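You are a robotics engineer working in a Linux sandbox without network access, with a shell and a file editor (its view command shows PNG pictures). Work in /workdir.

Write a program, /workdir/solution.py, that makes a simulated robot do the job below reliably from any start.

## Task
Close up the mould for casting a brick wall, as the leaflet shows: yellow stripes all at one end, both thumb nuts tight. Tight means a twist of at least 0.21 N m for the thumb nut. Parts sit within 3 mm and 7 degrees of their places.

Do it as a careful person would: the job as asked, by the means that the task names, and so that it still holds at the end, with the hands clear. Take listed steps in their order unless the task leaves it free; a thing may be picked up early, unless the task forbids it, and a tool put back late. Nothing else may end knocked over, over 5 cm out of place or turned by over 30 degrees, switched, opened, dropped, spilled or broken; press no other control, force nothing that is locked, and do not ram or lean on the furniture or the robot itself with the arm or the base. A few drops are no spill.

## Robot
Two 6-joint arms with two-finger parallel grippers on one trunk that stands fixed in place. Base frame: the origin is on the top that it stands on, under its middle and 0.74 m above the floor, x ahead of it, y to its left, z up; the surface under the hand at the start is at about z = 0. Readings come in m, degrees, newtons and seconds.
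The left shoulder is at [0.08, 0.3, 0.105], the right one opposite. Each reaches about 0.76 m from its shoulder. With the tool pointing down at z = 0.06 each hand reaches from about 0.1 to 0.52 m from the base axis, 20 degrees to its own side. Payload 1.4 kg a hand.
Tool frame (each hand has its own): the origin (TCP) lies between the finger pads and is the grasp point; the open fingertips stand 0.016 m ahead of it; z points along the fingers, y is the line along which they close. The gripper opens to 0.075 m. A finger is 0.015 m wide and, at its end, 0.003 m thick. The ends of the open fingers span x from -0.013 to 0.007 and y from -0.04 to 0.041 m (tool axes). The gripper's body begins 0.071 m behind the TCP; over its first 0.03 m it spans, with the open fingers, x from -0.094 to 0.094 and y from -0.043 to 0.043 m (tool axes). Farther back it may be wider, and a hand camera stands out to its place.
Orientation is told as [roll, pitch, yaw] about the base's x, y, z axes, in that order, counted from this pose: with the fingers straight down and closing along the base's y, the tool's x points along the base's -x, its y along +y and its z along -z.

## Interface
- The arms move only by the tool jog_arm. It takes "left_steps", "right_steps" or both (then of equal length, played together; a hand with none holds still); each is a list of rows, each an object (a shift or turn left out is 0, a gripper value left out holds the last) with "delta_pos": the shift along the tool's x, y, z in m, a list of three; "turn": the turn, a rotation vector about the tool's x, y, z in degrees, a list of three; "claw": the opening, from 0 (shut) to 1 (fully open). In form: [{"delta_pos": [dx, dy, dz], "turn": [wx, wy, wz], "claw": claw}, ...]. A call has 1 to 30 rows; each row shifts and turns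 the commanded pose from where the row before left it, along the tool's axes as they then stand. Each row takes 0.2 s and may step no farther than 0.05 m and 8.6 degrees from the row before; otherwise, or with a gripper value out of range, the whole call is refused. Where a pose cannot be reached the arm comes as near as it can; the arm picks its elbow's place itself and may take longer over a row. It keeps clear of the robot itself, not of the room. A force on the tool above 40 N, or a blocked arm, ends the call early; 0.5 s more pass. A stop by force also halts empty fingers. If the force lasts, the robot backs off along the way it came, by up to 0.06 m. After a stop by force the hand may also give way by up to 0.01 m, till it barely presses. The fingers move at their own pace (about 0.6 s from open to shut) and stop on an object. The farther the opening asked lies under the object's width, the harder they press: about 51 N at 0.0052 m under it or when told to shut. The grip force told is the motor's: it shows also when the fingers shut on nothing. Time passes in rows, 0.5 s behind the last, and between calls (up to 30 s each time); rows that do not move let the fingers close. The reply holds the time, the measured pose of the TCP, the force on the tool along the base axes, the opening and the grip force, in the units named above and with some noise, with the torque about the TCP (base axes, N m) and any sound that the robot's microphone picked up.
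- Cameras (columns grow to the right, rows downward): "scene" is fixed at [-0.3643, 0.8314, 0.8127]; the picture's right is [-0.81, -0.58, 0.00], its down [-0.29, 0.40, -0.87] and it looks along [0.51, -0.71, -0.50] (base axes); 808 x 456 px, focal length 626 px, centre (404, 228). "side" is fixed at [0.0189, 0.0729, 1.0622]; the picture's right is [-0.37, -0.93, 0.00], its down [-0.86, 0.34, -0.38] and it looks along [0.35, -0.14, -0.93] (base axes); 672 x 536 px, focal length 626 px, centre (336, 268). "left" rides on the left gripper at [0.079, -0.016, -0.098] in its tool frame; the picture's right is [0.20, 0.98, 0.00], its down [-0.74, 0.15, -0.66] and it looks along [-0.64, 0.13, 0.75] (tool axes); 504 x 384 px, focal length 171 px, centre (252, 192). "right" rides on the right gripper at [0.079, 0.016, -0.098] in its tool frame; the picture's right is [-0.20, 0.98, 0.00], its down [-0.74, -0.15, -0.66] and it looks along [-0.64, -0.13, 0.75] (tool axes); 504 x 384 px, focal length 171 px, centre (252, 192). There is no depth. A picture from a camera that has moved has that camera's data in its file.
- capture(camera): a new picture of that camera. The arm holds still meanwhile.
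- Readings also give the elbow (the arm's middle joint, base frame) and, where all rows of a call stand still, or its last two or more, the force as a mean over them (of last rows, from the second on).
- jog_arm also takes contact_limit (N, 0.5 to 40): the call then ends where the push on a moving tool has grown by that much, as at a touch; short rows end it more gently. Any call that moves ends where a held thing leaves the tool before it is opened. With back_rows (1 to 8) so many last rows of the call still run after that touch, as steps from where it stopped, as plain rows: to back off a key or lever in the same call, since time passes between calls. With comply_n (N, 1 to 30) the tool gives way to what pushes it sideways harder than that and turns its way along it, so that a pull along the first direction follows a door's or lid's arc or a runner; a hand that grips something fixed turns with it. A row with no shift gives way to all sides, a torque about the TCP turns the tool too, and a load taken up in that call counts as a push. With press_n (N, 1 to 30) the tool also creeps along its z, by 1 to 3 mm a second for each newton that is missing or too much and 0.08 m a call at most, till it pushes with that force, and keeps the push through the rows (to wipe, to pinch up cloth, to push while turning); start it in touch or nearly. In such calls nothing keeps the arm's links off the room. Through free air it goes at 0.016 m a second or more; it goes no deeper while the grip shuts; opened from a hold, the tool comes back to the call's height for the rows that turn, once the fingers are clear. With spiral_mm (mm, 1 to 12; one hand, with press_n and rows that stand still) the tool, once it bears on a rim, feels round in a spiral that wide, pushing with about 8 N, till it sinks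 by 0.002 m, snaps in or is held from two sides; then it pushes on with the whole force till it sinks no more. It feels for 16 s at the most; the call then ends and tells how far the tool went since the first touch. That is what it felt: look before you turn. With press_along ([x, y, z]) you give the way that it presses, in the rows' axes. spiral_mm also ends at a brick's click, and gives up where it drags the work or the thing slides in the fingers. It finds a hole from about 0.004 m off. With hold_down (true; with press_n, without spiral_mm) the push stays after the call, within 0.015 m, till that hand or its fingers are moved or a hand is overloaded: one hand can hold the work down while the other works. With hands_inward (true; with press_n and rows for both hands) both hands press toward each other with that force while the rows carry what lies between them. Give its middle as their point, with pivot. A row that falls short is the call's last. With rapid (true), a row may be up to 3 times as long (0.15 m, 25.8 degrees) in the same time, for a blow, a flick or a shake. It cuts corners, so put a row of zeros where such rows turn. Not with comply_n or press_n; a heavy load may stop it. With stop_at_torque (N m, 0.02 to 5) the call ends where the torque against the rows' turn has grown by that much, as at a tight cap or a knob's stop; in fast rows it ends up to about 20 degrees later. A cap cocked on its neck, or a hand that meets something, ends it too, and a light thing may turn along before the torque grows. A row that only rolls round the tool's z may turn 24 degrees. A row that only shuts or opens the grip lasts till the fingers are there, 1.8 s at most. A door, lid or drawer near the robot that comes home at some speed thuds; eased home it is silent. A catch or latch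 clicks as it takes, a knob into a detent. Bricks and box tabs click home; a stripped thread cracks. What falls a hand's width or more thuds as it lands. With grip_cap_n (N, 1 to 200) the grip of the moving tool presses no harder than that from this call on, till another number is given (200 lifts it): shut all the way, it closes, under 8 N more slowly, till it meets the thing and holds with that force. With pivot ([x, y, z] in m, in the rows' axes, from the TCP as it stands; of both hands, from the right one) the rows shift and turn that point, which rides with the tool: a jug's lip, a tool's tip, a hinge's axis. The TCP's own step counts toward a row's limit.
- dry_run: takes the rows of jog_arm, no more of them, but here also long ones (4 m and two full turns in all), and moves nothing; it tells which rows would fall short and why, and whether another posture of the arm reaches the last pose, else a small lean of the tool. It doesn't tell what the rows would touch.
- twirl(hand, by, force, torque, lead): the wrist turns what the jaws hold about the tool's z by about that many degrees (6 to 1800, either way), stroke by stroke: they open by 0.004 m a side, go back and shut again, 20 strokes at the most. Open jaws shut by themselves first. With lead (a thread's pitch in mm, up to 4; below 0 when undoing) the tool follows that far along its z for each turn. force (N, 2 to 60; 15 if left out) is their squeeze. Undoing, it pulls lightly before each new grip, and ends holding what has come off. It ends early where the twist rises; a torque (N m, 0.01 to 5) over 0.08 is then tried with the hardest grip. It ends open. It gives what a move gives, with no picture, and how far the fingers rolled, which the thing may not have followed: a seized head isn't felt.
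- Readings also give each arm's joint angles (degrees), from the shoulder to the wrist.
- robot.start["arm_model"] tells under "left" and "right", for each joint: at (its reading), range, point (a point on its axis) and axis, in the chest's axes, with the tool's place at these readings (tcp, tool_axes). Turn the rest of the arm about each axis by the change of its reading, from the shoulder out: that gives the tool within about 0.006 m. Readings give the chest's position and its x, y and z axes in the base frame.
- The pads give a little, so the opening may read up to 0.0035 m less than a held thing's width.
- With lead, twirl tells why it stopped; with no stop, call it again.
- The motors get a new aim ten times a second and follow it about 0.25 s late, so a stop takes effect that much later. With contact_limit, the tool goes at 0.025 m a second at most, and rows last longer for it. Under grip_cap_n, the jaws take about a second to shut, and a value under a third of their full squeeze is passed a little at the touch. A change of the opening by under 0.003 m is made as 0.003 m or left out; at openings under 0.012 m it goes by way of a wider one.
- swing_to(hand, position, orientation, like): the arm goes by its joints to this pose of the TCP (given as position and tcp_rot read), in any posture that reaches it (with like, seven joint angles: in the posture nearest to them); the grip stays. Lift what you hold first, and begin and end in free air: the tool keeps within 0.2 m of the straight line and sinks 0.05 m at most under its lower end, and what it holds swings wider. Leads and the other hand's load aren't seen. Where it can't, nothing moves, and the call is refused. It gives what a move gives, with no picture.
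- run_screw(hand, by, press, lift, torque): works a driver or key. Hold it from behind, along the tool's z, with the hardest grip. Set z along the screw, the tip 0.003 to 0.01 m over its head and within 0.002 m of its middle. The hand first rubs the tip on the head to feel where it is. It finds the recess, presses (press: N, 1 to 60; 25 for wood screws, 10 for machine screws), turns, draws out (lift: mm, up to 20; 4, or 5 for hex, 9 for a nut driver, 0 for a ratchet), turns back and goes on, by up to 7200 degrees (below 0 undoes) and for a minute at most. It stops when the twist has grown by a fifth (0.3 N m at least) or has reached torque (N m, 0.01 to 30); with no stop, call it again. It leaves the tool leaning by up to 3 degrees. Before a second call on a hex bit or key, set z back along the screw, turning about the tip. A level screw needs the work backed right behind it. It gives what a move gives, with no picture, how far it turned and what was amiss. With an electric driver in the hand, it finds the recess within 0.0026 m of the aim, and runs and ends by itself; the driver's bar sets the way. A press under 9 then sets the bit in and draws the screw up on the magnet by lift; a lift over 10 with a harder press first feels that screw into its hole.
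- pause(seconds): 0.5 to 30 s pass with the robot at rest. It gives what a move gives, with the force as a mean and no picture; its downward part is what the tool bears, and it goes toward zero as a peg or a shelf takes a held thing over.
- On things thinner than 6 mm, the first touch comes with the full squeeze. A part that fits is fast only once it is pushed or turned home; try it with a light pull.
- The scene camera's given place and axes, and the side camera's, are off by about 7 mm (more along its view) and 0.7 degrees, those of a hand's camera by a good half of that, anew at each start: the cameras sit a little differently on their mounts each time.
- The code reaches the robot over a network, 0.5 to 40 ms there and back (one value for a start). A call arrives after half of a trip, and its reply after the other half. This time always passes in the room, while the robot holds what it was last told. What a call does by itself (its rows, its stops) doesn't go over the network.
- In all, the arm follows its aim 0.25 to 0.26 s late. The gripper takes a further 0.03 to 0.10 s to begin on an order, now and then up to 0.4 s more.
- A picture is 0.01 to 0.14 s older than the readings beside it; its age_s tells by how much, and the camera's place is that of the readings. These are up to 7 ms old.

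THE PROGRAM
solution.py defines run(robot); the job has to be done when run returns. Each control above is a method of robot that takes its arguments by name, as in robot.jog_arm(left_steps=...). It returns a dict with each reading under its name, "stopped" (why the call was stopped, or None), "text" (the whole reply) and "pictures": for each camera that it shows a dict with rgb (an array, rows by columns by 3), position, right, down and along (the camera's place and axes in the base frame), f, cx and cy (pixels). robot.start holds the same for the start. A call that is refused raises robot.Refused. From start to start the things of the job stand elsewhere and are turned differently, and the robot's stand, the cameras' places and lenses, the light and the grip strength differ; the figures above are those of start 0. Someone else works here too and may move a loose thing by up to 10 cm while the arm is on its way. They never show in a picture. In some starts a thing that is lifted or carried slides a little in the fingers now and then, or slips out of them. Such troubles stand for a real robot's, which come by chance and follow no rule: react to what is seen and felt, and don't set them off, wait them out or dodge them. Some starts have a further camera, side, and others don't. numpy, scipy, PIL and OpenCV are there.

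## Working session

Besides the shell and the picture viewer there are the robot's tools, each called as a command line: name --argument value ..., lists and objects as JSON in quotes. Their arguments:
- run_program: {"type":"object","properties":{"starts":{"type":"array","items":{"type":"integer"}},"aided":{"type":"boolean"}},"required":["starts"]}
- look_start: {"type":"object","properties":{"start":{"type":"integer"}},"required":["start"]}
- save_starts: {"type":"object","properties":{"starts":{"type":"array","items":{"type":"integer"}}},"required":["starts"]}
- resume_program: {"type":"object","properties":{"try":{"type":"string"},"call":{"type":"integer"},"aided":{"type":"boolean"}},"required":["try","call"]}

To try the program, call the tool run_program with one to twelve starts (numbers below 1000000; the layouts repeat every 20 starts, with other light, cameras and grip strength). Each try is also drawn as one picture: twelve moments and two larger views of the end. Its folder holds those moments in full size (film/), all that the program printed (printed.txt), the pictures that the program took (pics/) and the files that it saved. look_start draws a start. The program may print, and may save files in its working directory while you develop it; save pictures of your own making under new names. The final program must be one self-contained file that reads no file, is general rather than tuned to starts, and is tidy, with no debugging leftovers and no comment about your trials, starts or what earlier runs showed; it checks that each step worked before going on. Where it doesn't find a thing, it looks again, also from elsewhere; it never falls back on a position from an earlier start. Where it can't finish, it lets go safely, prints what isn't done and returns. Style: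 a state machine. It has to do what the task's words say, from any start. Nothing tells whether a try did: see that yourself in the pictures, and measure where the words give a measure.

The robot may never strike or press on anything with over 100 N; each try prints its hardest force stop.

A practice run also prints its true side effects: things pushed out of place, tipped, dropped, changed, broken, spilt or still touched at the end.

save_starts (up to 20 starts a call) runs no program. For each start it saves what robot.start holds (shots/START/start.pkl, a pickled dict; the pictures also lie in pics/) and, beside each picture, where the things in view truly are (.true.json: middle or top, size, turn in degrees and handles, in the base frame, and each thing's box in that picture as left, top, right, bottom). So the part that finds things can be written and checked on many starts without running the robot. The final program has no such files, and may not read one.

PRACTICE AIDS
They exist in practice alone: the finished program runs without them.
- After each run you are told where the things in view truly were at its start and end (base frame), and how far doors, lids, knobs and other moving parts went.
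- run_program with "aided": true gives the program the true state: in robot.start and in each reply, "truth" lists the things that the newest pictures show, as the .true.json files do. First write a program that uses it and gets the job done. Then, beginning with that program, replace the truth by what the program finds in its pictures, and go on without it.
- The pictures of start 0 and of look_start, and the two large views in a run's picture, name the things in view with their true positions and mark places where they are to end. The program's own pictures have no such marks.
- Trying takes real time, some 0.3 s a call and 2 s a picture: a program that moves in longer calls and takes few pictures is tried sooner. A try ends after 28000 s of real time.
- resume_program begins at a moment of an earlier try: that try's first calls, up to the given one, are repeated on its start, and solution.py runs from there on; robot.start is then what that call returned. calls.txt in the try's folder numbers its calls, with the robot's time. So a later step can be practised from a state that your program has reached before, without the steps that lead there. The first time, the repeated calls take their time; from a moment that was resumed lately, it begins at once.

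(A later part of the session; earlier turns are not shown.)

```bash
cd /workdir && cat src/a_*.py src/b_*.py
```

```text
import itertools
from dataclasses import dataclass, field
from functools import cached_property, lru_cache

import cv2
import numpy as np
from numpy.linalg import inv as inverse
from scipy.sparse.csgraph import dijkstra
from scipy.spatial import cKDTree
from scipy.spatial.transform import Rotation

MM = 0.001
DEG = np.pi / 180
UP = np.array([0.0, 0.0, 1.0])


# ---------------------------------------------------------------------------
# Rigid motions. All helpers take single poses or stacks of them.
# ---------------------------------------------------------------------------

def shift(x=0.0, y=0.0, z=0.0):
    x, y, z = np.broadcast_arrays(x, y, z)
    pose = np.tile(np.eye(4), x.shape + (1, 1))
    pose[..., :3, 3] = np.stack([x, y, z], -1)
    return pose


def turn(axis, angle):
    """A turn about the x (0), y (1) or z (2) axis."""
    angle = np.asarray(angle, float)
    i, j = (axis + 1) % 3, (axis + 2) % 3
    pose = np.tile(np.eye(4), angle.shape + (1, 1))
    pose[..., i, i] = pose[..., j, j] = np.cos(angle)
    pose[..., j, i] = np.sin(angle)
    pose[..., i, j] = -np.sin(angle)
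    return pose


def flat(x, y, yaw=0.0, z=0.0):
    return shift(x, y, z) @ turn(2, yaw)


def motion(step):
    """The pose given by a shift and a rotation vector."""
    step = np.asarray(step, float)
    pose = shift(step[..., 0], step[..., 1], step[..., 2])
    pose[..., :3, :3] = Rotation.from_rotvec(step[..., 3:]).as_matrix()
    return pose


def step_of(pose):
    return np.concatenate([pose[..., :3, 3], Rotation.from_matrix(pose[..., :3, :3]).as_rotvec()], -1)


def carry(pose, points):
    return np.asarray(points) @ np.swapaxes(pose[..., :3, :3], -1, -2) + pose[..., None, :3, 3]


def between(start, end, shares):
    return start @ motion(np.multiply.outer(shares, step_of(inverse(start) @ end)))


def yaw_of(pose):
    return np.arctan2(pose[..., 1, 0], pose[..., 0, 0])


def tilt_of(pose):
    return np.arccos(np.clip(pose[..., 2, 2], -1, 1))


def wrap(angle, period=2 * np.pi):
    return (angle + period / 2) % period - period / 2


def norm(vectors):
    return np.linalg.norm(vectors, axis=-1)


def unit(vectors):
    return vectors / np.maximum(norm(vectors), 1e-12)[..., None]


def in_batches(function, items, size=150):
    """The function's rows for all the items, worked out a few at a time to spare memory."""
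    return np.concatenate([function(batch) for batch in np.array_split(items, len(items) // size + 1)])


def spaced(start, end, gap):
    start, end = np.asarray(start, float), np.asarray(end, float)
    return np.linspace(start, end, int(np.ceil(np.linalg.norm(end - start) / gap)) + 1)


def square_of_shifts(reach, gap):
    steps = spaced(-reach, reach, gap)
    return np.array(list(itertools.product(steps, steps, [0])))


def cube_of_shifts(reach, count):
    return np.array(list(itertools.product(np.linspace(-reach, reach, count), repeat=3)))


def about(point, pose):
    """The same turn and shift, made about a point instead of the origin."""
    return shift(*point) @ pose @ shift(*-point)


# ---------------------------------------------------------------------------
# Arm kinematics. Joint angles are signed as on the right arm.
# ---------------------------------------------------------------------------

POINT_DOWN = np.diag([-1.0, 1.0, -1.0, 1.0])
SHOULDER = {"left": np.array([0.06, 0.3, 0.105]), "right": np.array([0.06, -0.3, 0.105])}
SHOULDER_OUT, UPPER_ARM, FOREARM, WRIST = 0.02, 0.264, 0.2522, 0.074
ELBOW_ZERO = -13.76 * DEG
WRIST_IN_TOOL = np.array([-0.044, 0.0, -0.1663])
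JOINT_RANGE = np.array([[-148, 148], [-88, 118], [2, 175], [-88, 88], [2, 178], [-118, 118]]) * DEG
FULL_OPENING = 0.075
FINGERTIP = 0.016


def link_frames(side, joints):
    """The frames after each of the six joints, and last the tool's."""
    q = np.moveaxis(np.asarray(joints), -1, 0)
    turret = shift(*SHOULDER[side]) @ turn(2, q[0])
    upper = turret @ shift(SHOULDER_OUT) @ turn(1, q[1])
    fore = upper @ shift(z=UPPER_ARM) @ turn(1, q[2] + ELBOW_ZERO)
    wrist = fore @ shift(z=FOREARM) @ turn(1, q[3] - ELBOW_ZERO)
    swivel = wrist @ shift(z=WRIST) @ turn(0, q[4] - np.pi / 2)
    roll = swivel @ turn(2, q[5])
    return turret, upper, fore, wrist, swivel, roll, roll @ shift(*-WRIST_IN_TOOL)


def tool_pose(side, joints):
    return link_frames(side, joints)[-1]


def joints_for(side, pose):
    """The joint angles for a tool pose; NaN where the arm is too short."""
    wrist = pose[..., :3, 3] + pose[..., :3, :3] @ WRIST_IN_TOOL - SHOULDER[side]
    heading = np.arctan2(wrist[..., 1], wrist[..., 0])
    local = turn(2, -heading) @ pose
    swivel = -np.arcsin(np.clip(local[..., 1, 2], -1, 1))
    pitch = np.arctan2(local[..., 0, 2], local[..., 2, 2]) % (2 * np.pi)
    roll = yaw_of(turn(0, -swivel) @ turn(1, -pitch) @ local)
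    out = norm(wrist[..., :2]) - SHOULDER_OUT - WRIST * np.sin(pitch)
    up = wrist[..., 2] - WRIST * np.cos(pitch)
    cosine = (out ** 2 + up ** 2 - UPPER_ARM ** 2 - FOREARM ** 2) / (2 * UPPER_ARM * FOREARM)
    bend = np.arccos(np.where(np.abs(cosine) <= 1, cosine, np.nan))
    lift = np.arctan2(out, up) - np.arctan2(FOREARM * np.sin(bend), UPPER_ARM + FOREARM * cosine)
    elbow = bend - ELBOW_ZERO
    return np.stack([heading, lift, elbow, pitch - lift - elbow, swivel + np.pi / 2, roll], -1)


def joint_room(joints):
    """How far the nearest joint is from its stop or from a stretched elbow."""
    room = np.minimum(joints - JOINT_RANGE[:, 0], JOINT_RANGE[:, 1] - joints).min(-1)
    room = np.minimum(room, joints[..., 2] + ELBOW_ZERO - 10 * DEG)
    return np.nan_to_num(room, nan=-1.0)


def read_pose(reply, side):
    pose = shift(*reply[side + "_position"])
    pose[:3, :3] = Rotation.from_euler("xyz", reply[side + "_tcp_rot"], degrees=True).as_matrix()
    return pose @ POINT_DOWN
from a_geometry import *


# ---------------------------------------------------------------------------
# Shapes of the parts. Sizes are given in mm from the middle of a part's foot;
# the yellow stripe lies at the -x end.
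# ---------------------------------------------------------------------------

def oblong(length, width, z, x=0, y=0):
    corners = np.array([[1, 1, 0], [-1, 1, 0], [-1, -1, 0], [1, -1, 0]]) * [length / 2, width / 2, 0]
    return (corners + [x, y, z]) * MM


def circle(diameter, z, x=0, y=0, sides=24):
    angle = np.arange(sides) * 2 * np.pi / sides
    return (np.stack([np.cos(angle), np.sin(angle), 0 * angle], -1) * diameter / 2 + [x, y, z]) * MM


class Solid:
    """A convex solid between two level outlines."""

    def __init__(self, low, high, rims=(True, True)):
        self.low, self.high, self.rims = low, high, rims
        self.corners = np.vstack([low, high])
        self.round = len(low) > 4
        self.sides = unit(np.cross(np.roll(low, -1, 0) - low, high - low))
        self.normals = np.vstack([self.sides, -UP, UP])
        self.offsets = (self.normals * np.vstack([low, low[0], high[0]])).sum(1)
        self.middle = (self.corners.max(0) + self.corners.min(0)) / 2
        self.half = (self.corners.max(0) - self.corners.min(0)) / 2

    def edges(self):
        """Each edge's ends, the normals beside it, and whether it shows only as an outline."""
        for i, side in enumerate(self.sides):
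            yield self.low[i], self.high[i], side, self.sides[i - 1], self.round
            for ring, cap, sharp in zip((self.low, self.high), (-UP, UP), self.rims):
                if sharp:
                    yield ring[i], ring[(i + 1) % len(ring)], side, cap, False

    def hides(self, eye, points, margin=0.0):
        """Whether the solid, grown by the margin, stands between the eye and each point."""
        start = self.normals @ eye - self.offsets - margin
        rate = (points - eye) @ self.normals.T
        crossing = -start / np.where(np.abs(rate) < 1e-12, 1e-12, rate)
        enter = np.where(rate < 0, crossing, 0).max(-1)
        leave = np.where(rate >= 0, crossing, 1).min(-1)
        return enter < np.minimum(leave, 1)


def block(length, width, bottom, top, x=0, y=0, **more):
    return Solid(oblong(length, width, bottom, x, y), oblong(length, width, top, x, y), **more)


def drum(lower, upper, bottom, top, x=0, y=0, **more):
    return Solid(circle(lower, bottom, x, y), circle(upper, top, x, y), **more)


@dataclass(eq=False)
class Kind:
    """One kind of part.

    lines are holes and marks in upward faces, period is the turn after which
    it looks the same (0 if round), and grip is the fingertips' height on it.
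    """
    name: str
    colour: str
    count: int
    solids: list
    lines: list = field(default_factory=list)
    period: float = 2 * np.pi
    grip: float = 0.0
    stripe: float = 0.0
    rest: float = 0.0
    screens: list = None
    topples: bool = False
    soft: bool = False

    def __post_init__(self):
        self.screens = self.screens or self.solids
        self.corners = np.vstack([solid.corners for solid in self.solids])
        self.size = np.ptp(self.corners, axis=0)
        self.middle = UP * self.size[2] / 2
        self.radius = norm(self.corners - self.middle).max()
        self.large = self.radius > 0.05
        edges = [edge for solid in self.solids for edge in solid.edges()]
        edges += [(a, b, UP, UP, False) for line in self.lines for a, b in zip(line, np.roll(line, -1, 0))]
        rows = []
        for a, b, one, other, outline_only in edges:
            stops = spaced(a, b, 3 * MM if self.large else 1.5 * MM)
            rows += [np.r_[point, unit(b - a), one, other, outline_only] for point in (stops[1:] + stops[:-1]) / 2]
        self.edges = np.array(rows)


def core(name, colour, count, outline, period):
    body = Solid(outline(0, 0), outline(0, 22), rims=(True, False))
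    return Kind(name, colour, count, [body, Solid(outline(0, 22), outline(4, 25))],
                period=period, grip=12 * MM, topples=True)


STUDS = (-96, 96)
WINDOWS, DOORWAY, VENT_HOLE = ((-36, 4), (20, 4)), (-8, -3), (43, 6)
GATE, AIR_HOLES = (-58, 0), ((60, -14), (60, 14))


def core_holes(z):
    return [oblong(17.2, 17.2, z, *WINDOWS[0]), oblong(17.2, 17.2, z, *WINDOWS[1]),
            oblong(17.2, 29.2, z, *DOORWAY), circle(14.2, z, *VENT_HOLE)]


BASE = Kind("base", "steel", 1, [block(236, 84, 0, 12)] + [drum(8, 8, 12, 80, x, rims=(False, False)) for x in STUDS],
            [oblong(8, 80, 12, -112)], stripe=-112 * MM)
LOWER = Kind("lower mould half", "pink", 1, [block(150, 56, 0, 18)], [oblong(132, 42, 18)] + core_holes(12),
             grip=5 * MM, stripe=-70 * MM, soft=True,
             screens=[block(150, 56, 0, 12)] + [block(150, 7, 12, 18, 0, y) for y in (-24.5, 24.5)]
             + [block(9, 56, 12, 18, x) for x in (-70.5, 70.5)])
UPPER = Kind("upper mould half", "blue", 1, [block(150, 56, 0, 16)],
             core_holes(16) + [circle(5.6, 16, *at) for at in (GATE, *AIR_HOLES)],
             grip=4 * MM, stripe=-70.5 * MM, soft=True)
PLATE = Kind("clamp plate", "wood", 1, [block(224, 54, 0, 10)],
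             [circle(9.2, 10, x) for x in STUDS] + [circle(10.4, 10, *GATE)] + [circle(8.6, 10, *at) for at in AIR_HOLES],
             grip=2 * MM, stripe=-108 * MM, rest=10 * MM)
WINDOW = core("window core", "white", 2, lambda less, z: oblong(16 - less, 16 - less, z), np.pi / 2)
DOOR = core("door core", "green", 1, lambda less, z: oblong(16 - less, 28 - less, z), np.pi)
VENT = core("vent core", "orange", 1, lambda less, z: circle(13 - less, z), 0)
COLLAR = Kind("collar", "black", 2, [drum(22, 22, 0, 10)], [circle(9.2, 10)], period=0, grip=2 * MM, topples=True)
NUT = Kind("thumb nut", "brass", 2, [drum(29.5, 29.5, 4, 15), drum(16, 16, 0, 4, rims=(True, False))],
           [circle(8.2, 15)], period=0, grip=2.5 * MM, topples=True)
RISER = Kind("air riser", "mint", 2, [drum(12, 12, 9.5, 38), drum(7.4, 7.4, 0, 9.5, rims=(True, False))],
             [circle(6.6, 38)], period=0, grip=21 * MM, topples=True)
CUP = Kind("pouring cup", "red", 1, [drum(28, 28, 23, 36, rims=(False, True)), drum(14, 28, 9.5, 23, rims=(False, False)),
                                     drum(9, 9, 0, 9.5, rims=(True, False))], [circle(25, 36)],
           period=0, grip=22 * MM, topples=True)
RACK = Kind("rack", "wood", 1, [block(139, 32, 0, 14)], period=np.pi)
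RESTS = Kind("plate rests", "wood", 1, [block(14, 76, 0, 10, x) for x in (-80, 80)] + [block(146, 8, 0, 4)])
LEAFLET = Kind("leaflet", "paper", 1, [Solid(oblong(2, 420, 0), oblong(2, 420, 262, 145))])
KINDS = (BASE, LOWER, UPPER, PLATE, WINDOW, DOOR, VENT, COLLAR, NUT, RISER, CUP)


@dataclass(eq=False)
class Thing:
    """A part and its pose; askew if it is not known to rest flat on something."""
    kind: Kind
    pose: np.ndarray
    askew: bool = field(default=False, kw_only=True)

    @property
    def middle(self):
        return self.pose[:3, :3] @ self.kind.middle + self.pose[:3, 3]

    @property
    def corners(self):
        return carry(self.pose, self.kind.corners)

    @property
    def foot(self):
        """The point under its middle at the height of its lowest corner."""
        return np.r_[self.middle[:2], self.corners[:, 2].min()]


@dataclass(eq=False)
class Hold(Thing):
    """A thing in the tool's frame: as last seen, as it was gripped, and how the fingers squash it."""
    gripped: np.ndarray
    squash: np.ndarray
    width: float


# ---------------------------------------------------------------------------
# Shapes of the robot and of the room, for keeping clear of them.
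# ---------------------------------------------------------------------------

# Slices through a finger: z, back edge, front edge and thickness in the tool's frame.
FINGER = np.array([[16, -5, 6, 3], [0, -15, 7, 8], [-20, -29, 9, 13], [-40, -46, 11, 20],
                   [-58, -94, 12, 26], [-71, -94, 12, 26]]) * MM


def beads(start, end, radius, gap=1.0):
    """Balls along a line, as rows of x, y, z and radius."""
    centres = spaced(start, end, radius * gap)
    return np.c_[centres, np.full(len(centres), radius)]


def finger_beads():
    rows, z = [], FINGERTIP - 1.5 * MM
    while z > FINGER[-1, 0]:
        back, front, thickness = (np.interp(-z, -FINGER[:, 0], FINGER[:, k]) for k in (1, 2, 3))
        radius = thickness / 2
        rows.append(beads([back + radius * 0.8, radius, z], [front - radius * 0.8, radius, z], radius, 1.8))
        z -= max(radius * 1.3, 3 * MM)
    return np.vstack(rows)


FINGER_BEADS = finger_beads()
HAND_BEADS = np.vstack([beads([-0.078, y, -0.088], [-0.006, y, -0.088], 0.019) for y in (-0.03, 0, 0.03)]
                       + [beads([-0.044, 0, -0.11], [-0.044, 0, -0.17], 0.035),
                          beads([0, 0, -0.125], [0.07, 0, -0.125], 0.016)])
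LINK_BEADS = {1: beads([0, 0, 0.14], [0, 0, UPPER_ARM - 0.05], 0.04),
              2: np.vstack([[0, 0, 0, 0.055], beads([0, 0, 0.05], [0, 0, FOREARM], 0.038)]),
              3: np.vstack([beads([0, 0, 0], [0, 0, WRIST], 0.038), beads([-0.068, 0, WRIST], [0, 0, WRIST], 0.042)])}


def hand_beads(side, opening):
    fingers = FINGER_BEADS + [0, opening / 2, 0, 0]
    camera = [0.088, 0.016 if side == "right" else -0.016, -0.107, 0.022]
    return np.vstack([fingers, fingers * [1, -1, 1, 1], HAND_BEADS, camera])


def part_beads(kind):
    rows = []
    for solid in kind.solids:
        radius = solid.half.min()
        room = np.maximum(solid.half - radius * (1 if solid.round else 0.8), 0)
        axes = [spaced(-reach, reach, radius * 1.2) for reach in room]
        centres = np.stack(np.meshgrid(*axes), -1).reshape(-1, 3)
        if solid.round:
            centres[:, :2] = unit(centres[:, :2]) * np.minimum(norm(centres[:, :2]), room[0])[:, None]
        rows.append(np.c_[centres + solid.middle, np.full(len(centres), radius)])
    return np.vstack(rows)


def moved_beads(pose, balls):
    centres = carry(pose, balls[..., :3])
    return np.concatenate([centres, np.broadcast_to(balls[..., 3:], centres.shape[:-1] + (1,))], -1)


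def hand_screens(opening):
    """What the hand hides from its own camera, as solids in the tool's frame."""
    solids = [block(110, 112, -200, -69, -42)]
    for sign in (-1, 1):
        slices = [oblong(front - back, thickness, z, (front + back) / 2, sign * (opening / MM + thickness) / 2)
                  for z, back, front, thickness in FINGER[:5] / MM + [0, 0, 0, 1]]
        slices.append(slices[-1] - UP * 0.013)
        solids += [Solid(low, high) for high, low in zip(slices, slices[1:])]
    return solids


@dataclass(eq=False)
class Obstacle:
    """A box whose upright edges are rounded; half is its half size without the rounding."""
    pose: np.ndarray
    half: np.ndarray
    rounding: float = 0.0

    def distance(self, points):
        outside = np.abs((points - self.pose[:3, 3]) @ self.pose[:3, :3]) - self.half
        across = norm(np.maximum(outside[..., :2], 0)) - self.rounding
        return np.hypot(np.maximum(across, 0), np.maximum(outside[..., 2], 0))


def box(low, high, pose=np.eye(4)):
    low, high = np.array(low), np.array(high)
    return Obstacle(pose @ shift(*(low + high) / 2), (high - low) / 2)


def column(x, y, bottom, top, radius, pose=np.eye(4)):
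    return Obstacle(pose @ shift(x, y, (bottom + top) / 2), UP * (top - bottom) / 2, radius)


def obstacles_of(thing):
    if thing.kind is LEAFLET:
        return [box([-0.003, -0.213, 0], [0.03, 0.213, 0.303], thing.pose @ LEAFLET_LEAN)]
    return [Obstacle(thing.pose @ shift(*solid.middle), solid.half * (UP if solid.round else 1),
                     solid.half[0] * solid.round) for solid in thing.kind.solids]


STAND_BEADS = np.vstack([beads([0, 0, 0], [0, 0, 0.6], 0.045)]
                        + [beads([x, y, 0], [x, y, 0.2], 0.055) for x, y, _ in SHOULDER.values()]
                        + [beads([x, y - 0.07, -0.02], [x, y + 0.07, -0.02], 0.042, 0.5) for x, y, _ in SHOULDER.values()])


def robot_stand(stand, foot_height):
    obstacles = [column(0, 0, 0, 0.05, 0.052, stand), column(0, 0, 0, 0.8, 0.04, stand)]
    for x, y, _ in SHOULDER.values():
        obstacles += [box([x - 0.037, y - 0.104, 0], [x + 0.037, y + 0.104, foot_height], stand),
                      column(x, y, 0, 0.14, 0.055, stand)]
    return obstacles


# What the robot itself keeps its hands out of, going by its own readings.
GUARDED_STAND = robot_stand(np.eye(4), 0.054)
UPPER_ARM_SHAPE = [column(-0.005, 0, -0.04, UPPER_ARM, 0.036)]


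# The world's origin is the near left crossing of the grid on the brown work mat.
GRID = 0.05
GRID_SPAN = np.array([[0, -12], [6, 0]]) * GRID
ANY_SPAN = np.array([[-9, -9], [9, 9]])
MAT_SPAN = np.array([[-0.015, -0.625], [0.315, 0.015]])
WORK_SPAN = np.array([[-0.28, -0.65], [0.40, 0.08]])
LEAFLET_PLACE, LEAFLET_LEAN = shift(0.3, -0.3), turn(1, 29 * DEG)
ROOM = [box([-1, -0.9, -1], [1, -0.665, 1]),
        box([0.1, 0.065, 0], [0.3, 0.6, 0.055]),
        box([0, 0.07, 0], [0.11, 0.6, 0.085]),
        box([0, 0.07, 0], [0.03, 0.7, 0.3], shift(0.31) @ LEAFLET_LEAN)]
ANY_LEAFLET = box([0, -0.6, 0], [0.1, 0.0, 0.3], shift(0.26) @ LEAFLET_LEAN)
ANY_PART = box([-0.3, -0.7, 0], [0.45, 0.6, 0.082])
```

```bash
cd /workdir && cat src/c_*.py src/d_*.py src/e_*.py
```

```text
from b_shapes import *


# ---------------------------------------------------------------------------
# Pictures, and where they were taken from, as told by the grid on the mat.
# ---------------------------------------------------------------------------

def camera_pose(picture):
    left, _, right = np.linalg.svd(np.array([picture["right"], picture["down"], picture["along"]]).T)
    pose = shift(*picture["position"])
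    pose[:3, :3] = left @ right
    return pose


def sample(image, pixels):
    """The image's values at the given pixels, interpolated."""
    places = np.asarray(pixels, np.float32).reshape(-1, 2)
    padded = np.resize(places, (len(places) // 1024 + 1, 1024, 2))
    values = cv2.remap(image, padded, None, cv2.INTER_LINEAR, borderMode=cv2.BORDER_CONSTANT)
    return values.reshape(-1, *image.shape[2:])[:len(places)].reshape(pixels.shape[:-1] + image.shape[2:])


def soft_weight(error, scale):
    return 1 / (1 + (error / scale) ** 2) ** 2


class View:
    """A picture with its camera's pose in the world."""

    def __init__(self, picture, pose):
        self.rgb = np.uint8(np.round(picture["rgb"]))
        self.focal = picture["f"]
        self.centre = np.array([picture["cx"], picture["cy"]]) - 0.5
        self.pose = pose
        self.free = np.zeros(self.rgb.shape[:2], np.uint8)
        self.free[3:-3, 3:-3] = 1
        self.robot = np.zeros_like(self.free)
        self.hand = None
        self.mat_colour = None

    @property
    @lru_cache(2)
    def logs(self):
        return np.log(cv2.GaussianBlur(self.rgb.astype(np.float32), (0, 0), 0.8) + 10)

    @cached_property
    def lines(self):
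        return thin_lines(self)

    @property
    @lru_cache(7)
    def gradient(self):
        """The change of each colour along the picture's two axes."""
        smooth = cv2.GaussianBlur(self.rgb.astype(np.float32), (0, 0), 0.6)
        return [cv2.Scharr(smooth, -1, dx, 1 - dx, scale=1 / 32) for dx in (1, 0)]

    @property
    @lru_cache(7)
    def grain(self):
        """Edge directions as doubled angles, of a length that tells how clear the edge is."""
        gx, gy = self.gradient
        doubled = np.dstack([(gx * gx - gy * gy).sum(-1), 2 * (gx * gy).sum(-1)])
        return cv2.GaussianBlur(doubled / (norm(doubled)[..., None] + 20), (0, 0), 0.7)

    @cached_property
    def tints(self):
        """Redness, blueness, lightness and lightness over the surroundings, in thousandths and against the mat's."""
        red, green, blue = np.moveaxis(self.logs - self.mat_colour, -1, 0)
        light = (red + green + blue) / 3
        around = cv2.medianBlur(np.uint8(np.clip(light * 80 + 160, 0, 255)), 51) / 80 - 2
        return np.int16(np.dstack([red - green, blue - green, light, light - around]) * 1000)

    @property
    def eye(self):
        return self.pose[:3, 3]

    def project(self, points):
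        """The pixels of world points; those behind the camera fall far outside the picture."""
        local = (points - self.eye) @ self.pose[:3, :3]
        pixels = self.centre + self.focal * local[..., :2] / np.maximum(local[..., 2:], 0.005)
        return np.where(local[..., 2:] > 0.005, pixels, -1e4), local[..., 2]

    def rays(self, pixels):
        """The directions of pixels in the camera's frame."""
        return np.c_[(pixels - self.centre) / self.focal, np.ones(len(pixels))]

    def shows(self, pixels):
        return sample(self.free, pixels) == 1

    def outline(self, points):
        """The convex outline of points in the picture, in sixteenths of a pixel."""
        pixels, depth = self.project(points)
        return cv2.convexHull(np.int32(pixels[depth > 0.005] * 16)) if (depth > 0.005).sum() > 2 else None

    def paint(self, mask, points, value=0, margin=2):
        outline = self.outline(points)
        if outline is not None:
            cv2.fillConvexPoly(mask, outline, value, shift=4)
            cv2.polylines(mask, [outline], True, value, 2 * margin, shift=4)

    def add_hand(self, mount, opening, margin):
        """Mark the pixels that the camera's own hand covers with a 2."""
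        self.hand = inverse(mount), hand_screens(opening)
        mask = np.ones_like(self.free)
        for screen in self.hand[1]:
            self.paint(mask, carry(self.pose @ self.hand[0], screen.corners), 2, margin)
        self.free *= mask

    def add_robot(self, balls):
        """Mark the pixels that balls on the robot's body cover."""
        directions = unit(cube_of_shifts(1, 3))
        for ball in balls[self.project(balls[:, :3])[1] > balls[:, 3] + 0.01]:
            self.paint(self.robot, ball[:3] + directions * ball[3], 1)

    def slopes(self, points, normals):
        """How far each point's pixel moves along its normal as the point moves in the world."""
        local = (points - self.eye) @ self.pose[:3, :3]
        slope = np.c_[normals, -(normals * local[:, :2]).sum(1) / local[:, 2]] * (self.focal / local[:, 2:])
        return slope @ self.pose[:3, :3].T


def thin_lines(view):
    """Points on thin light lines over a plain brownish ground, with the lines' directions."""
    grey = np.log(cv2.GaussianBlur(view.rgb.astype(np.float32) @ np.float32([0.35, 0.45, 0.2]) + 8, (0, 0), 0.9))
    same, first, second = np.float32([[0, 1, 0], [-0.5, 0, 0.5], [1, -2, 1]])
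    xx, yy, xy = (cv2.sepFilter2D(grey, -1, *kernels) for kernels in ((second, same), (same, second), (first, first)))
    bend = np.hypot((xx - yy) / 2, xy) - (xx + yy) / 2
    doubled = cv2.GaussianBlur(np.dstack([yy - xx, -2 * xy]) * np.clip(bend, 0, 0.03)[..., None], (0, 0), 2.5)
    crest = (bend > 0.005) & (bend < 0.12) & (view.free == 1)
    angle = np.arctan2(doubled[crest][:, 1], doubled[crest][:, 0]) / 2
    points, normals = np.argwhere(crest)[:, ::-1], np.c_[np.cos(angle), np.sin(angle)]
    tangents = normals @ [[0, 1], [-1, 0]]

    strip = np.arange(-3, 4)[:, None, None] * normals + np.arange(-4.5, 5, 1.5)[:, None, None, None] * tangents
    profiles = sample(grey, points + strip)
    before, here, after = profiles.mean(0)[2:5]
    bend = 2 * here - before - after
    to_crest = (after - before) / 2 / np.maximum(bend, 1e-6)
    rise = profiles[:, 3] - np.maximum(profiles[:, 0], profiles[:, 6])
    keep = (bend > 0.006) & (np.abs(to_crest[:, None] * normals).max(1) < 0.55)
    keep &= np.minimum(rise[:3].mean(0), rise[4:].mean(0)) > np.maximum(0.01, 0.5 * rise.mean(0))
    points, normals = (points + to_crest[:, None] * normals)[keep], normals[keep]

    one, other = (sample(cv2.blur(view.logs, (3, 3)), points + side * normals) for side in (-3.5, 3.5))
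    tint = (one + other)[:, ::2] / 2 - (one + other)[:, 1:2] / 2
    plain = (np.abs(one - other).max(1) < 0.13) & (one.mean(1) > 3.9) & (tint[:, 0] > 0) & (tint @ [1, -1] < 0.85)
    plain &= cKDTree(points).query_ball_point(points, 6, return_length=True) >= 6
    if plain.any():
        commonest = cKDTree(tint[plain]).query_ball_point(tint, 0.03, return_length=True).argmax()
        ground = one[commonest] if view.mat_colour is None else view.mat_colour
        shade = np.clip(ground[1] - one[:, 1], 0, 0.4)
        plain &= norm(tint - ground[::2] + ground[1]) < 0.09 + 0.35 * shade
    return points[plain], tangents[keep][plain]


def square_up(view):
    """Correct a rough camera pose to the one from which the lines look most like an even, square grid."""
    points, tangents = view.lines
    downward = np.flatnonzero(unit(view.rays(points)) @ view.pose[2, :3] < -0.4)
    downward = downward[::len(downward) // 400 + 1]
    rays, tangents = view.rays(points[downward]), tangents[downward]
    heights, trials = view.eye[2] + np.arange(-0.03, 0.03, 0.002), []
    for tilt in square_of_shifts(8 * DEG, DEG):
        pose = motion(np.r_[0, 0, 0, tilt]) @ view.pose
        down, along = rays @ pose[:3, :3].T, tangents @ pose[:3, :2].T
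        spots = down[:, :2] @ [1, 1j] / -down[:, 2]
        headings = np.exp(1j * np.angle(along[:, :2] @ [1, 1j] + spots * along[:, 2]))
        yaw = np.angle(np.sum(headings ** 4)) / 4
        spots, doubled = spots * np.exp(-1j * yaw), np.real((headings * np.exp(-1j * yaw)) ** 2)
        waves = np.array([np.exp(2j * np.pi * np.outer(heights, places) / GRID).sum(1)
                          for places in (spots.real[doubled < -0.9], spots.imag[doubled > 0.9])])
        evenness = np.abs(waves).sum(0) * soft_weight(heights - view.eye[2], 0.12) * soft_weight(norm(tilt), 40 * DEG)
        best = evenness.argmax()
        pose = turn(2, -yaw) @ pose
        pose[:3, 3] = *view.eye[:2] + wrap(-np.angle(waves[:, best]) * GRID / (2 * np.pi) - view.eye[:2], GRID), heights[best]
        trials.append((evenness[best], pose))
    view.pose = max(trials, key=lambda trial: trial[0])[1]


def fit_to_grid(view, doubt, span, scales):
    """Refine the camera's pose, which is known to within doubt. True if the grid alone fixes it."""
    points, tangents = view.lines
    rays, index = view.rays(points), np.arange(len(points))
    normals = np.c_[-tangents[:, 1], tangents[:, 0]]
    total = np.zeros(6)
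    for scale in scales:
        down = rays @ view.pose[:3, :3].T
        down[:, 2] = np.minimum(down[:, 2], -1e-3)
        spots = view.eye - down * (view.eye[2] / down[:, 2:])
        heading = tangents @ view.pose[:3, :2].T
        heading = np.abs(unit(heading - down * (heading[:, 2:] / down[:, 2:])))
        across = heading[:, :2].argmin(1)
        usable = (down[:, 2] < -0.1) & (heading[index, across] < 0.25)
        usable &= ((spots[:, :2] > span[0] - 0.01) & (spots[:, :2] < span[1] + 0.01)).all(1)
        spots[index, across] = np.round(spots[index, across] / GRID) * GRID
        error = ((view.project(spots)[0] - points) * normals).sum(1)
        slope = view.slopes(spots, normals)
        slope = -np.c_[slope, np.cross(spots - view.eye, slope)]
        weighted = slope.T * usable * soft_weight(error, scale) / 0.6 ** 2
        knowledge = weighted @ slope
        step = np.linalg.solve(knowledge + np.diag(doubt ** -2), -weighted @ error - total / doubt ** 2)
        total += step
        view.pose = about(view.eye, motion(step)) @ view.pose
    close = usable & (np.abs(error) < 0.6)
    if close.sum() > 100:
        view.mat_colour = np.median(sample(view.logs, (points + 3 * normals)[close]), 0)
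    spread = np.sqrt(np.diag(np.linalg.inv(knowledge + np.eye(6))))
    return close.sum() > max(250, 0.8 * usable.sum()) and spread[:3].max() < 1.3 * MM


def mat_offset(views):
    """By how many whole squares the views must move for the mat's border to be where it belongs."""
    (x0, y0), (x1, y1) = MAT_SPAN
    corners = np.array([[x0, y0, 0], [x1, y0, 0], [x1, y1, 0], [x0, y1, 0]])
    border, outward = [], []
    for a, b in zip(corners, np.roll(corners, -1, 0)):
        border.append(spaced(a, b, 0.005))
        outward.append(np.tile(np.cross(unit(b - a), UP) * 0.008, (len(border[-1]), 1)))
    offsets = np.array(list(itertools.product(range(-5, 6), range(-10, 11), [0]))) * GRID
    border, outward = np.vstack(border) - offsets[:, None], np.vstack(outward)
    steps = []
    for view in views:
        inner, outer = view.project(border - outward)[0], view.project(border + outward)[0]
        step = sample(view.logs, outer) - sample(view.logs, inner)
        step = np.clip(step.mean(-1), -0.2, 0.3) * (np.ptp(step, axis=-1) < 0.25)
        steps.append(step * (view.shows(inner) & view.shows(outer) & (norm(outer - inner) > 3)))
    return offsets[np.sum(steps, (0, 2)).argmax()]
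from c_views import *


# ---------------------------------------------------------------------------
# One arm: moving it, and learning from its pictures where it truly is.
# ---------------------------------------------------------------------------

class Trouble(Exception):
    """A step went wrong; the state machine decides what to try next."""


class Dropped(Trouble):
    """The load has left the fingers."""


# What is learnt about an arm, and how large each error is likely to be.
FOOT, FOOT_TILT, ZEROS, SAG, CAMERA = slice(0, 3), slice(3, 5), slice(5, 11), slice(11, 15), slice(15, 21)
ERROR_SIZES = np.r_[0.03, 0.03, 0.004, np.array([0.4, 1.2, 1, 0.7, 0.7, 2.5, 2, 2.5, 0.05, 0.05, 0.2, 0.2]) * DEG,
                    0.004, 0.003, 0.005, [0.4 * DEG] * 3]
USUAL_SAG = np.array([0.04, 0.0, 0.4, 1.15]) * DEG
USUAL_GRAIN = 1.0
CAMERA_DOUBT = np.r_[[0.7 * MM] * 3, [0.2 * DEG] * 3]


def gravity_torques(side, joints):
    """What the arm's own weight puts on its second to fifth joint."""
    frames = link_frames(side, joints)
    at = [frame[..., :3, 3] for frame in frames]
    ahead = frames[-1][..., :3, 2]
    weights = [(12.8, (at[1] + at[2]) / 2), (9.8, (at[2] + at[3]) / 2), (4.4, at[4]),
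               (3.9, at[4] + 0.02 * ahead), (5.9, at[4] + 0.09 * ahead)]
    return np.stack([sum(weight * (np.cross(UP, centre - at[joint]) * frames[joint][..., :3, axis]).sum(-1)
                         for weight, centre in weights[joint - 1:])
                     for joint, axis in ((1, 1), (2, 1), (3, 1), (4, 0))], -1)


def eased(count):
    """Shares of a way, for rows that start and end gently."""
    ramp = np.minimum(np.minimum(np.arange(1, count + 1), np.arange(count, 0, -1)) - 0.4, 2.0)
    return np.cumsum(ramp) / ramp.sum()


class Arm:
    def __init__(self, robot, side):
        self.robot, self.side, self.reply = robot, side, robot.start
        self.aim = self.reading
        self.claw = min(self.width / FULL_OPENING, 1.0)
        self.lens = robot.start["pictures"][side]
        self.told_mount = inverse(self.reading) @ camera_pose(self.lens)
        self.stand = np.eye(4)
        self.errors = np.zeros(len(ERROR_SIZES))
        self.sightings = []
        self.calibrated = False
        self.mat_colour = None
        self.shots = 0
        self.correction = np.eye(4)
        self.held = None

    @property
    def reading(self):
        return read_pose(self.reply, self.side)

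    @property
    def width(self):
        return self.reply[self.side + "_grip_width"]

    @property
    def force(self):
        return np.array(self.reply.get(self.side + "_mean force", self.reply[self.side + "_force"]))

    @property
    def torque(self):
        return np.array(self.reply[self.side + "_wrist_torque"])

    @property
    def joints(self):
        return self.true_joints(joints_for(self.side, self.reading), self.errors)

    @property
    def pose(self):
        return self.correction @ self.frames(self.joints)[-1]

    @property
    def load(self):
        """The held thing in the world."""
        return Thing(self.held.kind, self.pose @ self.held.pose)

    @property
    def mount(self):
        return self.told_mount @ motion(self.errors[CAMERA])

    @property
    def shoulder(self):
        return carry(self.root(self.errors), [SHOULDER[self.side]])[0]

    def root(self, errors):
        return self.stand @ about(SHOULDER[self.side] * [1, 1, 0], motion(np.r_[errors[FOOT], errors[FOOT_TILT], 0]))

    def true_joints(self, joints, errors):
        joints = joints + errors[ZEROS]
        joints[..., 1:5] += (USUAL_SAG + errors[SAG]) * gravity_torques(self.side, joints)
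        return joints

    def told_joints(self, joints):
        return 2 * joints - self.true_joints(joints - self.errors[ZEROS], self.errors) - self.errors[ZEROS]

    def frames(self, joints):
        root = self.root(self.errors)
        return [root @ frame for frame in link_frames(self.side, joints)]

    def joints_at(self, pose):
        return joints_for(self.side, inverse(self.root(self.errors)) @ pose)

    def room(self, joints):
        return joint_room(joints - self.errors[ZEROS])

    def told_pose(self, pose):
        joints = self.joints_at(inverse(self.correction) @ pose)
        if self.room(joints).min() < -1 * DEG:
            raise Trouble(f"the {self.side} arm cannot reach that far")
        return tool_pose(self.side, self.told_joints(joints))

    def beads(self, joints, opening, load=None):
        """Balls that fill the arm, and the load (a thing in the tool's frame) if there is one."""
        frames, hand = self.frames(joints), hand_beads(self.side, opening)
        if load:
            hand = np.vstack([hand, moved_beads(load.pose, part_beads(load.kind))])
        return np.concatenate([moved_beads(frames[-1], hand)]
                              + [moved_beads(frames[link], balls) for link, balls in LINK_BEADS.items()], -2)

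    def play(self, poses, opening=None, pressing=False, **options):
        """Send told poses as rows. Unless pressing, the next rows start from where the tool came to rest."""
        if opening is not None:
            self.claw = float(np.clip(opening / FULL_OPENING, 0, 1))
        for first in range(0, len(poses), 30):
            chain = np.array([self.aim, *poses[first:first + 30]])
            rows = [{"delta_pos": step[:3].tolist(), "turn": (step[3:] / DEG).tolist(), "claw": self.claw}
                    for step in step_of(inverse(chain[:-1]) @ chain[1:])]
            self.reply = self.robot.jog_arm(**{self.side + "_steps": rows}, **options)
            self.aim = chain[-1] if pressing and not self.reply["stopped"] else self.reading
            if self.held and self.width < self.held.width - 4 * MM:
                raise Dropped(f"the {self.held.kind.name} slipped out of the {self.side} hand")
            if self.reply["stopped"]:
                break
        return self.reply["stopped"]

    def follow(self, way):
        """Move through true joint angles, slowing down at each."""
        self.correction = np.eye(4)
        calls = [[]]
        for start, end in zip(way, way[1:]):
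            told = self.told_joints(np.linspace(start, end, 200))
            poses = tool_pose(self.side, told)
            steps = step_of(inverse(poses[:-1]) @ poses[1:])
            rows = np.r_[0, np.cumsum(np.maximum(norm(steps[:, :3]) / 0.035, norm(steps[:, 3:]) / (7.5 * DEG)))]
            legs = int(rows[-1] // 27) + 1
            for leg in range(legs):
                marks = (leg + eased(int(np.ceil(rows[-1] / legs)) + 2)) * rows[-1] / legs
                if len(calls[-1]) + len(marks) > 30:
                    calls.append([])
                calls[-1] += list(tool_pose(self.side, np.stack([np.interp(marks, rows, angle) for angle in told.T], -1)))
        for poses in calls:
            if self.play(poses, pressing=poses is not calls[-1]):
                raise Trouble(f"the {self.side} arm was stopped on its way: {self.reply['stopped']}")

    def slide(self, pose, stride=0.012, **options):
        """Move in a straight line to a true pose."""
        end = self.told_pose(pose)
        step = step_of(inverse(self.aim) @ end)
        count = int(max(norm(step[:3]) / stride, norm(step[3:]) / (5 * DEG))) + 2
        return self.play(between(self.aim, end, eased(count)), **options)

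    def set_fingers(self, opening, **options):
        return self.play([self.aim] * 3, opening, **options)

    def photograph(self):
        """A picture; from a grainy camera the mean of several."""
        shots = [self.robot.capture(camera=self.side)["pictures"][self.side] for _ in range(self.shots or 2)]
        frames = np.float32([shot["rgb"] for shot in shots])
        if not self.shots:
            grain = cv2.GaussianBlur((frames[0] - frames[1] * frames[0].mean() / frames[1].mean()).mean(-1), (0, 0), 1).std()
            self.shots = int(np.clip(np.round((grain / USUAL_GRAIN) ** 2), 1, 4))
            print("grain", self.side, grain, self.shots)  # dbg
        return dict(shots[-1], rgb=frames.mean(0))

    def look(self):
        picture = self.photograph()
        told = joints_for(self.side, camera_pose(picture) @ inverse(self.told_mount))
        view = View(picture, self.camera_at(told, self.errors))
        view.add_hand(self.mount, self.width, 2 if self.calibrated else 8)
        view.arm, view.told, view.mat_colour = self, told, self.mat_colour
        self.place(view)
        if self.calibrated:
            self.correction = view.pose @ inverse(self.camera_at(told, self.errors))
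        return view

    def place(self, view):
        """Work out where the picture was taken, and remember it where the grid leaves no doubt."""
        view.pose = self.camera_at(view.told, self.errors)
        if len(view.lines[0]) < 40:
            return
        if self.calibrated:
            fixed = fit_to_grid(view, CAMERA_DOUBT, GRID_SPAN, (2, 1.5, 1, 0.7, 0.5, 0.4))
        else:
            square_up(view)
            fixed = fit_to_grid(view, 40 * CAMERA_DOUBT, ANY_SPAN, (3, 2, 1, 0.7, 0.5, 0.4, 0.4))
        if fixed and not self.held and len(self.sightings) < 40:
            self.sightings.append((view.told, view.pose))

    def camera_at(self, told, errors):
        tool = tool_pose(self.side, self.true_joints(told, errors))
        return self.root(errors) @ tool @ self.told_mount @ motion(errors[CAMERA])

    def calibrate(self):
        """Fit the arm's errors to the camera poses that the grid gave; return each pose's misfit."""
        told, seen = map(np.array, zip(*self.sightings))

        def misfit(errors):
            model = self.camera_at(told, errors)
            gap = (model - seen)[:, :3, 3]
            gap[:, :2] = wrap(gap[:, :2], GRID)
            return np.c_[gap, step_of(model @ inverse(seen))[:, 3:]] / CAMERA_DOUBT

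        for scale in (100, 30, 10, 5, 3, 3):
            error = misfit(self.errors)
            slope = np.stack([(misfit(self.errors + probe) - error).ravel() * 1e4
                              for probe in np.diag(ERROR_SIZES) * 1e-4], -1)
            weighted = slope.T * np.repeat(1 / (1 + np.mean(error ** 2, 1) / scale ** 2) ** 2, 6)
            step = np.linalg.solve(weighted @ slope + np.eye(len(self.errors)),
                                   -weighted @ error.ravel() - self.errors / ERROR_SIZES)
            self.errors = self.errors + step * ERROR_SIZES
        return np.sqrt(np.mean(misfit(self.errors) ** 2, 1))
from d_arm import *


# ---------------------------------------------------------------------------
# Finding free ways and places to look from.
# ---------------------------------------------------------------------------

WAY_MARGIN, WAY_HEIGHT = 0.016, 0.042
LINK_COUNT = sum(len(balls) for balls in LINK_BEADS.values())
JOINT_COST = np.array([1.0, 1.0, 1.0, 0.5, 0.5, 0.25])


def clearance(balls, obstacles, limit=0.04, floor=0.0):
    """For each set of balls its least distance to the obstacles and to the table, up to the limit."""
    sets = balls.reshape(-1, *balls.shape[-2:])
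    least = np.minimum((sets[..., 2] - sets[..., 3]).min(1) - floor, limit)
    for first in range(0, sets.shape[1], 32):
        centres, radii = sets[:, first:first + 32, :3], sets[:, first:first + 32, 3]
        middle = centres.mean(1)
        reach = (norm(centres - middle[:, None]) + radii).max(1)
        for obstacle in obstacles:
            near = np.flatnonzero(obstacle.distance(middle) - reach < least)
            if len(near):
                least[near] = np.minimum(least[near], (obstacle.distance(centres[near]) - radii[near]).min(1))
    return least.reshape(balls.shape[:-2])


def arm_clearance(arm, joints, balls, obstacles, limit=0.04):
    """The clearance of balls on the arm from the obstacles, and of the hand from the robot's own body."""
    true, told = arm.frames(joints), link_frames(arm.side, arm.told_joints(joints))
    hand = moved_beads(inverse(true[-1]), balls[..., :-LINK_COUNT, :])
    own = [clearance(moved_beads(inverse(frames[1]) @ frames[-1], hand), UPPER_ARM_SHAPE, limit, -1) for frames in (true, told)]
    own.append(clearance(moved_beads(told[-1], hand), GUARDED_STAND, limit, -1))
    return np.min([*own, clearance(balls, obstacles, limit)], 0)


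def hand_poses(arm, spots, lean=0.0, roll=0.0, side_lean=0.0):
    """Tool poses at the spots, leaning outward and sideways from straight down and rolled from the arm's heading."""
    heading = np.arctan2(*(spots - arm.shoulder)[..., 1::-1].T)
    return (flat(spots[..., 0], spots[..., 1], heading, spots[..., 2]) @ turn(1, -lean) @ turn(0, side_lean)
            @ POINT_DOWN @ turn(2, roll))


def high_poses(arm, count, random):
    """Joint angles that put the hand somewhere over the table."""
    heading, out = random.uniform(-2.2, 2.2, count), random.uniform(0.12, 0.55, count)
    spots = np.c_[arm.shoulder[:2] + out[:, None] * np.c_[np.cos(heading), np.sin(heading)],
                  random.uniform(0.06, 0.24, count)]
    angles = random.uniform([-20, -115, -22], [50, 115, 22], (count, 3)) * DEG
    joints = arm.joints_at(hand_poses(arm, spots, *angles.T))
    return joints[arm.room(joints) > 4 * DEG]


def shortest_chain(nodes, passable):
    """The shortest chain of nodes from the first to the second whose links are all passable, or None."""
    costs = norm((nodes[:, None] - nodes) * JOINT_COST)
    costs = costs + 0.1 * costs ** 2 + 0.1
    passed = set()
    for _ in range(150):
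        lengths, before = dijkstra(costs, indices=1, return_predecessors=True)
        if np.isinf(lengths[0]):
            break
        chain = [0]
        while chain[-1] != 1:
            chain.append(before[chain[-1]])
        for a, b in zip(chain, chain[1:]):
            if (a, b) not in passed and not passable(spaced(nodes[a], nodes[b], 2 * DEG)).all():
                costs[a, b] = costs[b, a] = np.inf
                break
            passed.add((a, b))
        else:
            return nodes[chain]
    return None


def free_way(arm, goal, obstacles, random):
    """Joint angles to pass through on a free way to the goal, or None. Only near its ends may it be tight or low."""
    ends = np.array([arm.joints, goal])
    end_tools, end_balls = arm.frames(ends)[-1], arm.beads(ends, arm.width, arm.held)
    end_room, end_height = arm_clearance(arm, ends, end_balls, obstacles), clearance(end_balls, [], 1)

    def free(joints):
        from_ends = norm(arm.frames(joints)[-1][:, None, :3, 3] - end_tools[:, :3, 3])
        room = np.minimum((end_room - 0.3 * np.abs(end_room) - MM + 0.08 * from_ends).min(1), WAY_MARGIN)
        height = np.minimum((end_height - 3 * MM + 0.2 * from_ends).min(1), WAY_HEIGHT)
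        balls = arm.beads(joints, arm.width, arm.held)
        return (arm_clearance(arm, joints, balls, obstacles, WAY_MARGIN) >= room) & (clearance(balls, [], 1) >= height)

    above = [arm.joints_at(shift(z=height) @ end_tools) for height in (0.02, 0.045, 0.07, 0.1)]
    above += [ends - [0, lift * DEG, 0, 0, 0, 0] for lift in (5, 12, 22)]
    near_ends = np.repeat(ends, 80, 0) + random.normal(0, 1, (160, 6)) * np.array([7, 12, 10, 12, 5, 12]) * DEG
    along = ends[0] + random.random((160, 1)) * (goal - ends[0]) + random.normal([0, -0.3, 0, 0, 0, 0], 0.25, (160, 6))
    nodes = ends
    for more in (above, [near_ends, along, high_poses(arm, 400, random)]):
        more = np.vstack(more)
        more = more[arm.room(more) > DEG]
        nodes = np.vstack([nodes, more[in_batches(free, more)]]) if len(more) else nodes
        way = shortest_chain(nodes, free)
        if way is not None:
            return way
    return None


def sharpness(arm, joints, spots):
    """How many pixels a millimetre at each spot would get from each posture; 0 if it is out of view or too near."""
    view = View(arm.lens, arm.mount)
    view.add_hand(arm.mount, arm.width, 10)
    view.free[:12] = view.free[:, :12] = view.free[:, -12:] = 0
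    tools = arm.frames(joints)[-1]
    pixels, depth = view.project(carry(inverse(tools), spots))
    to_eye = (tools @ arm.mount)[:, None, :3, 3] - spots
    sharp = view.focal * MM / norm(to_eye) * np.sqrt(np.maximum(unit(to_eye)[..., 2], 0))
    return sharp * view.shows(pixels) * (norm(to_eye) > 0.11)
```

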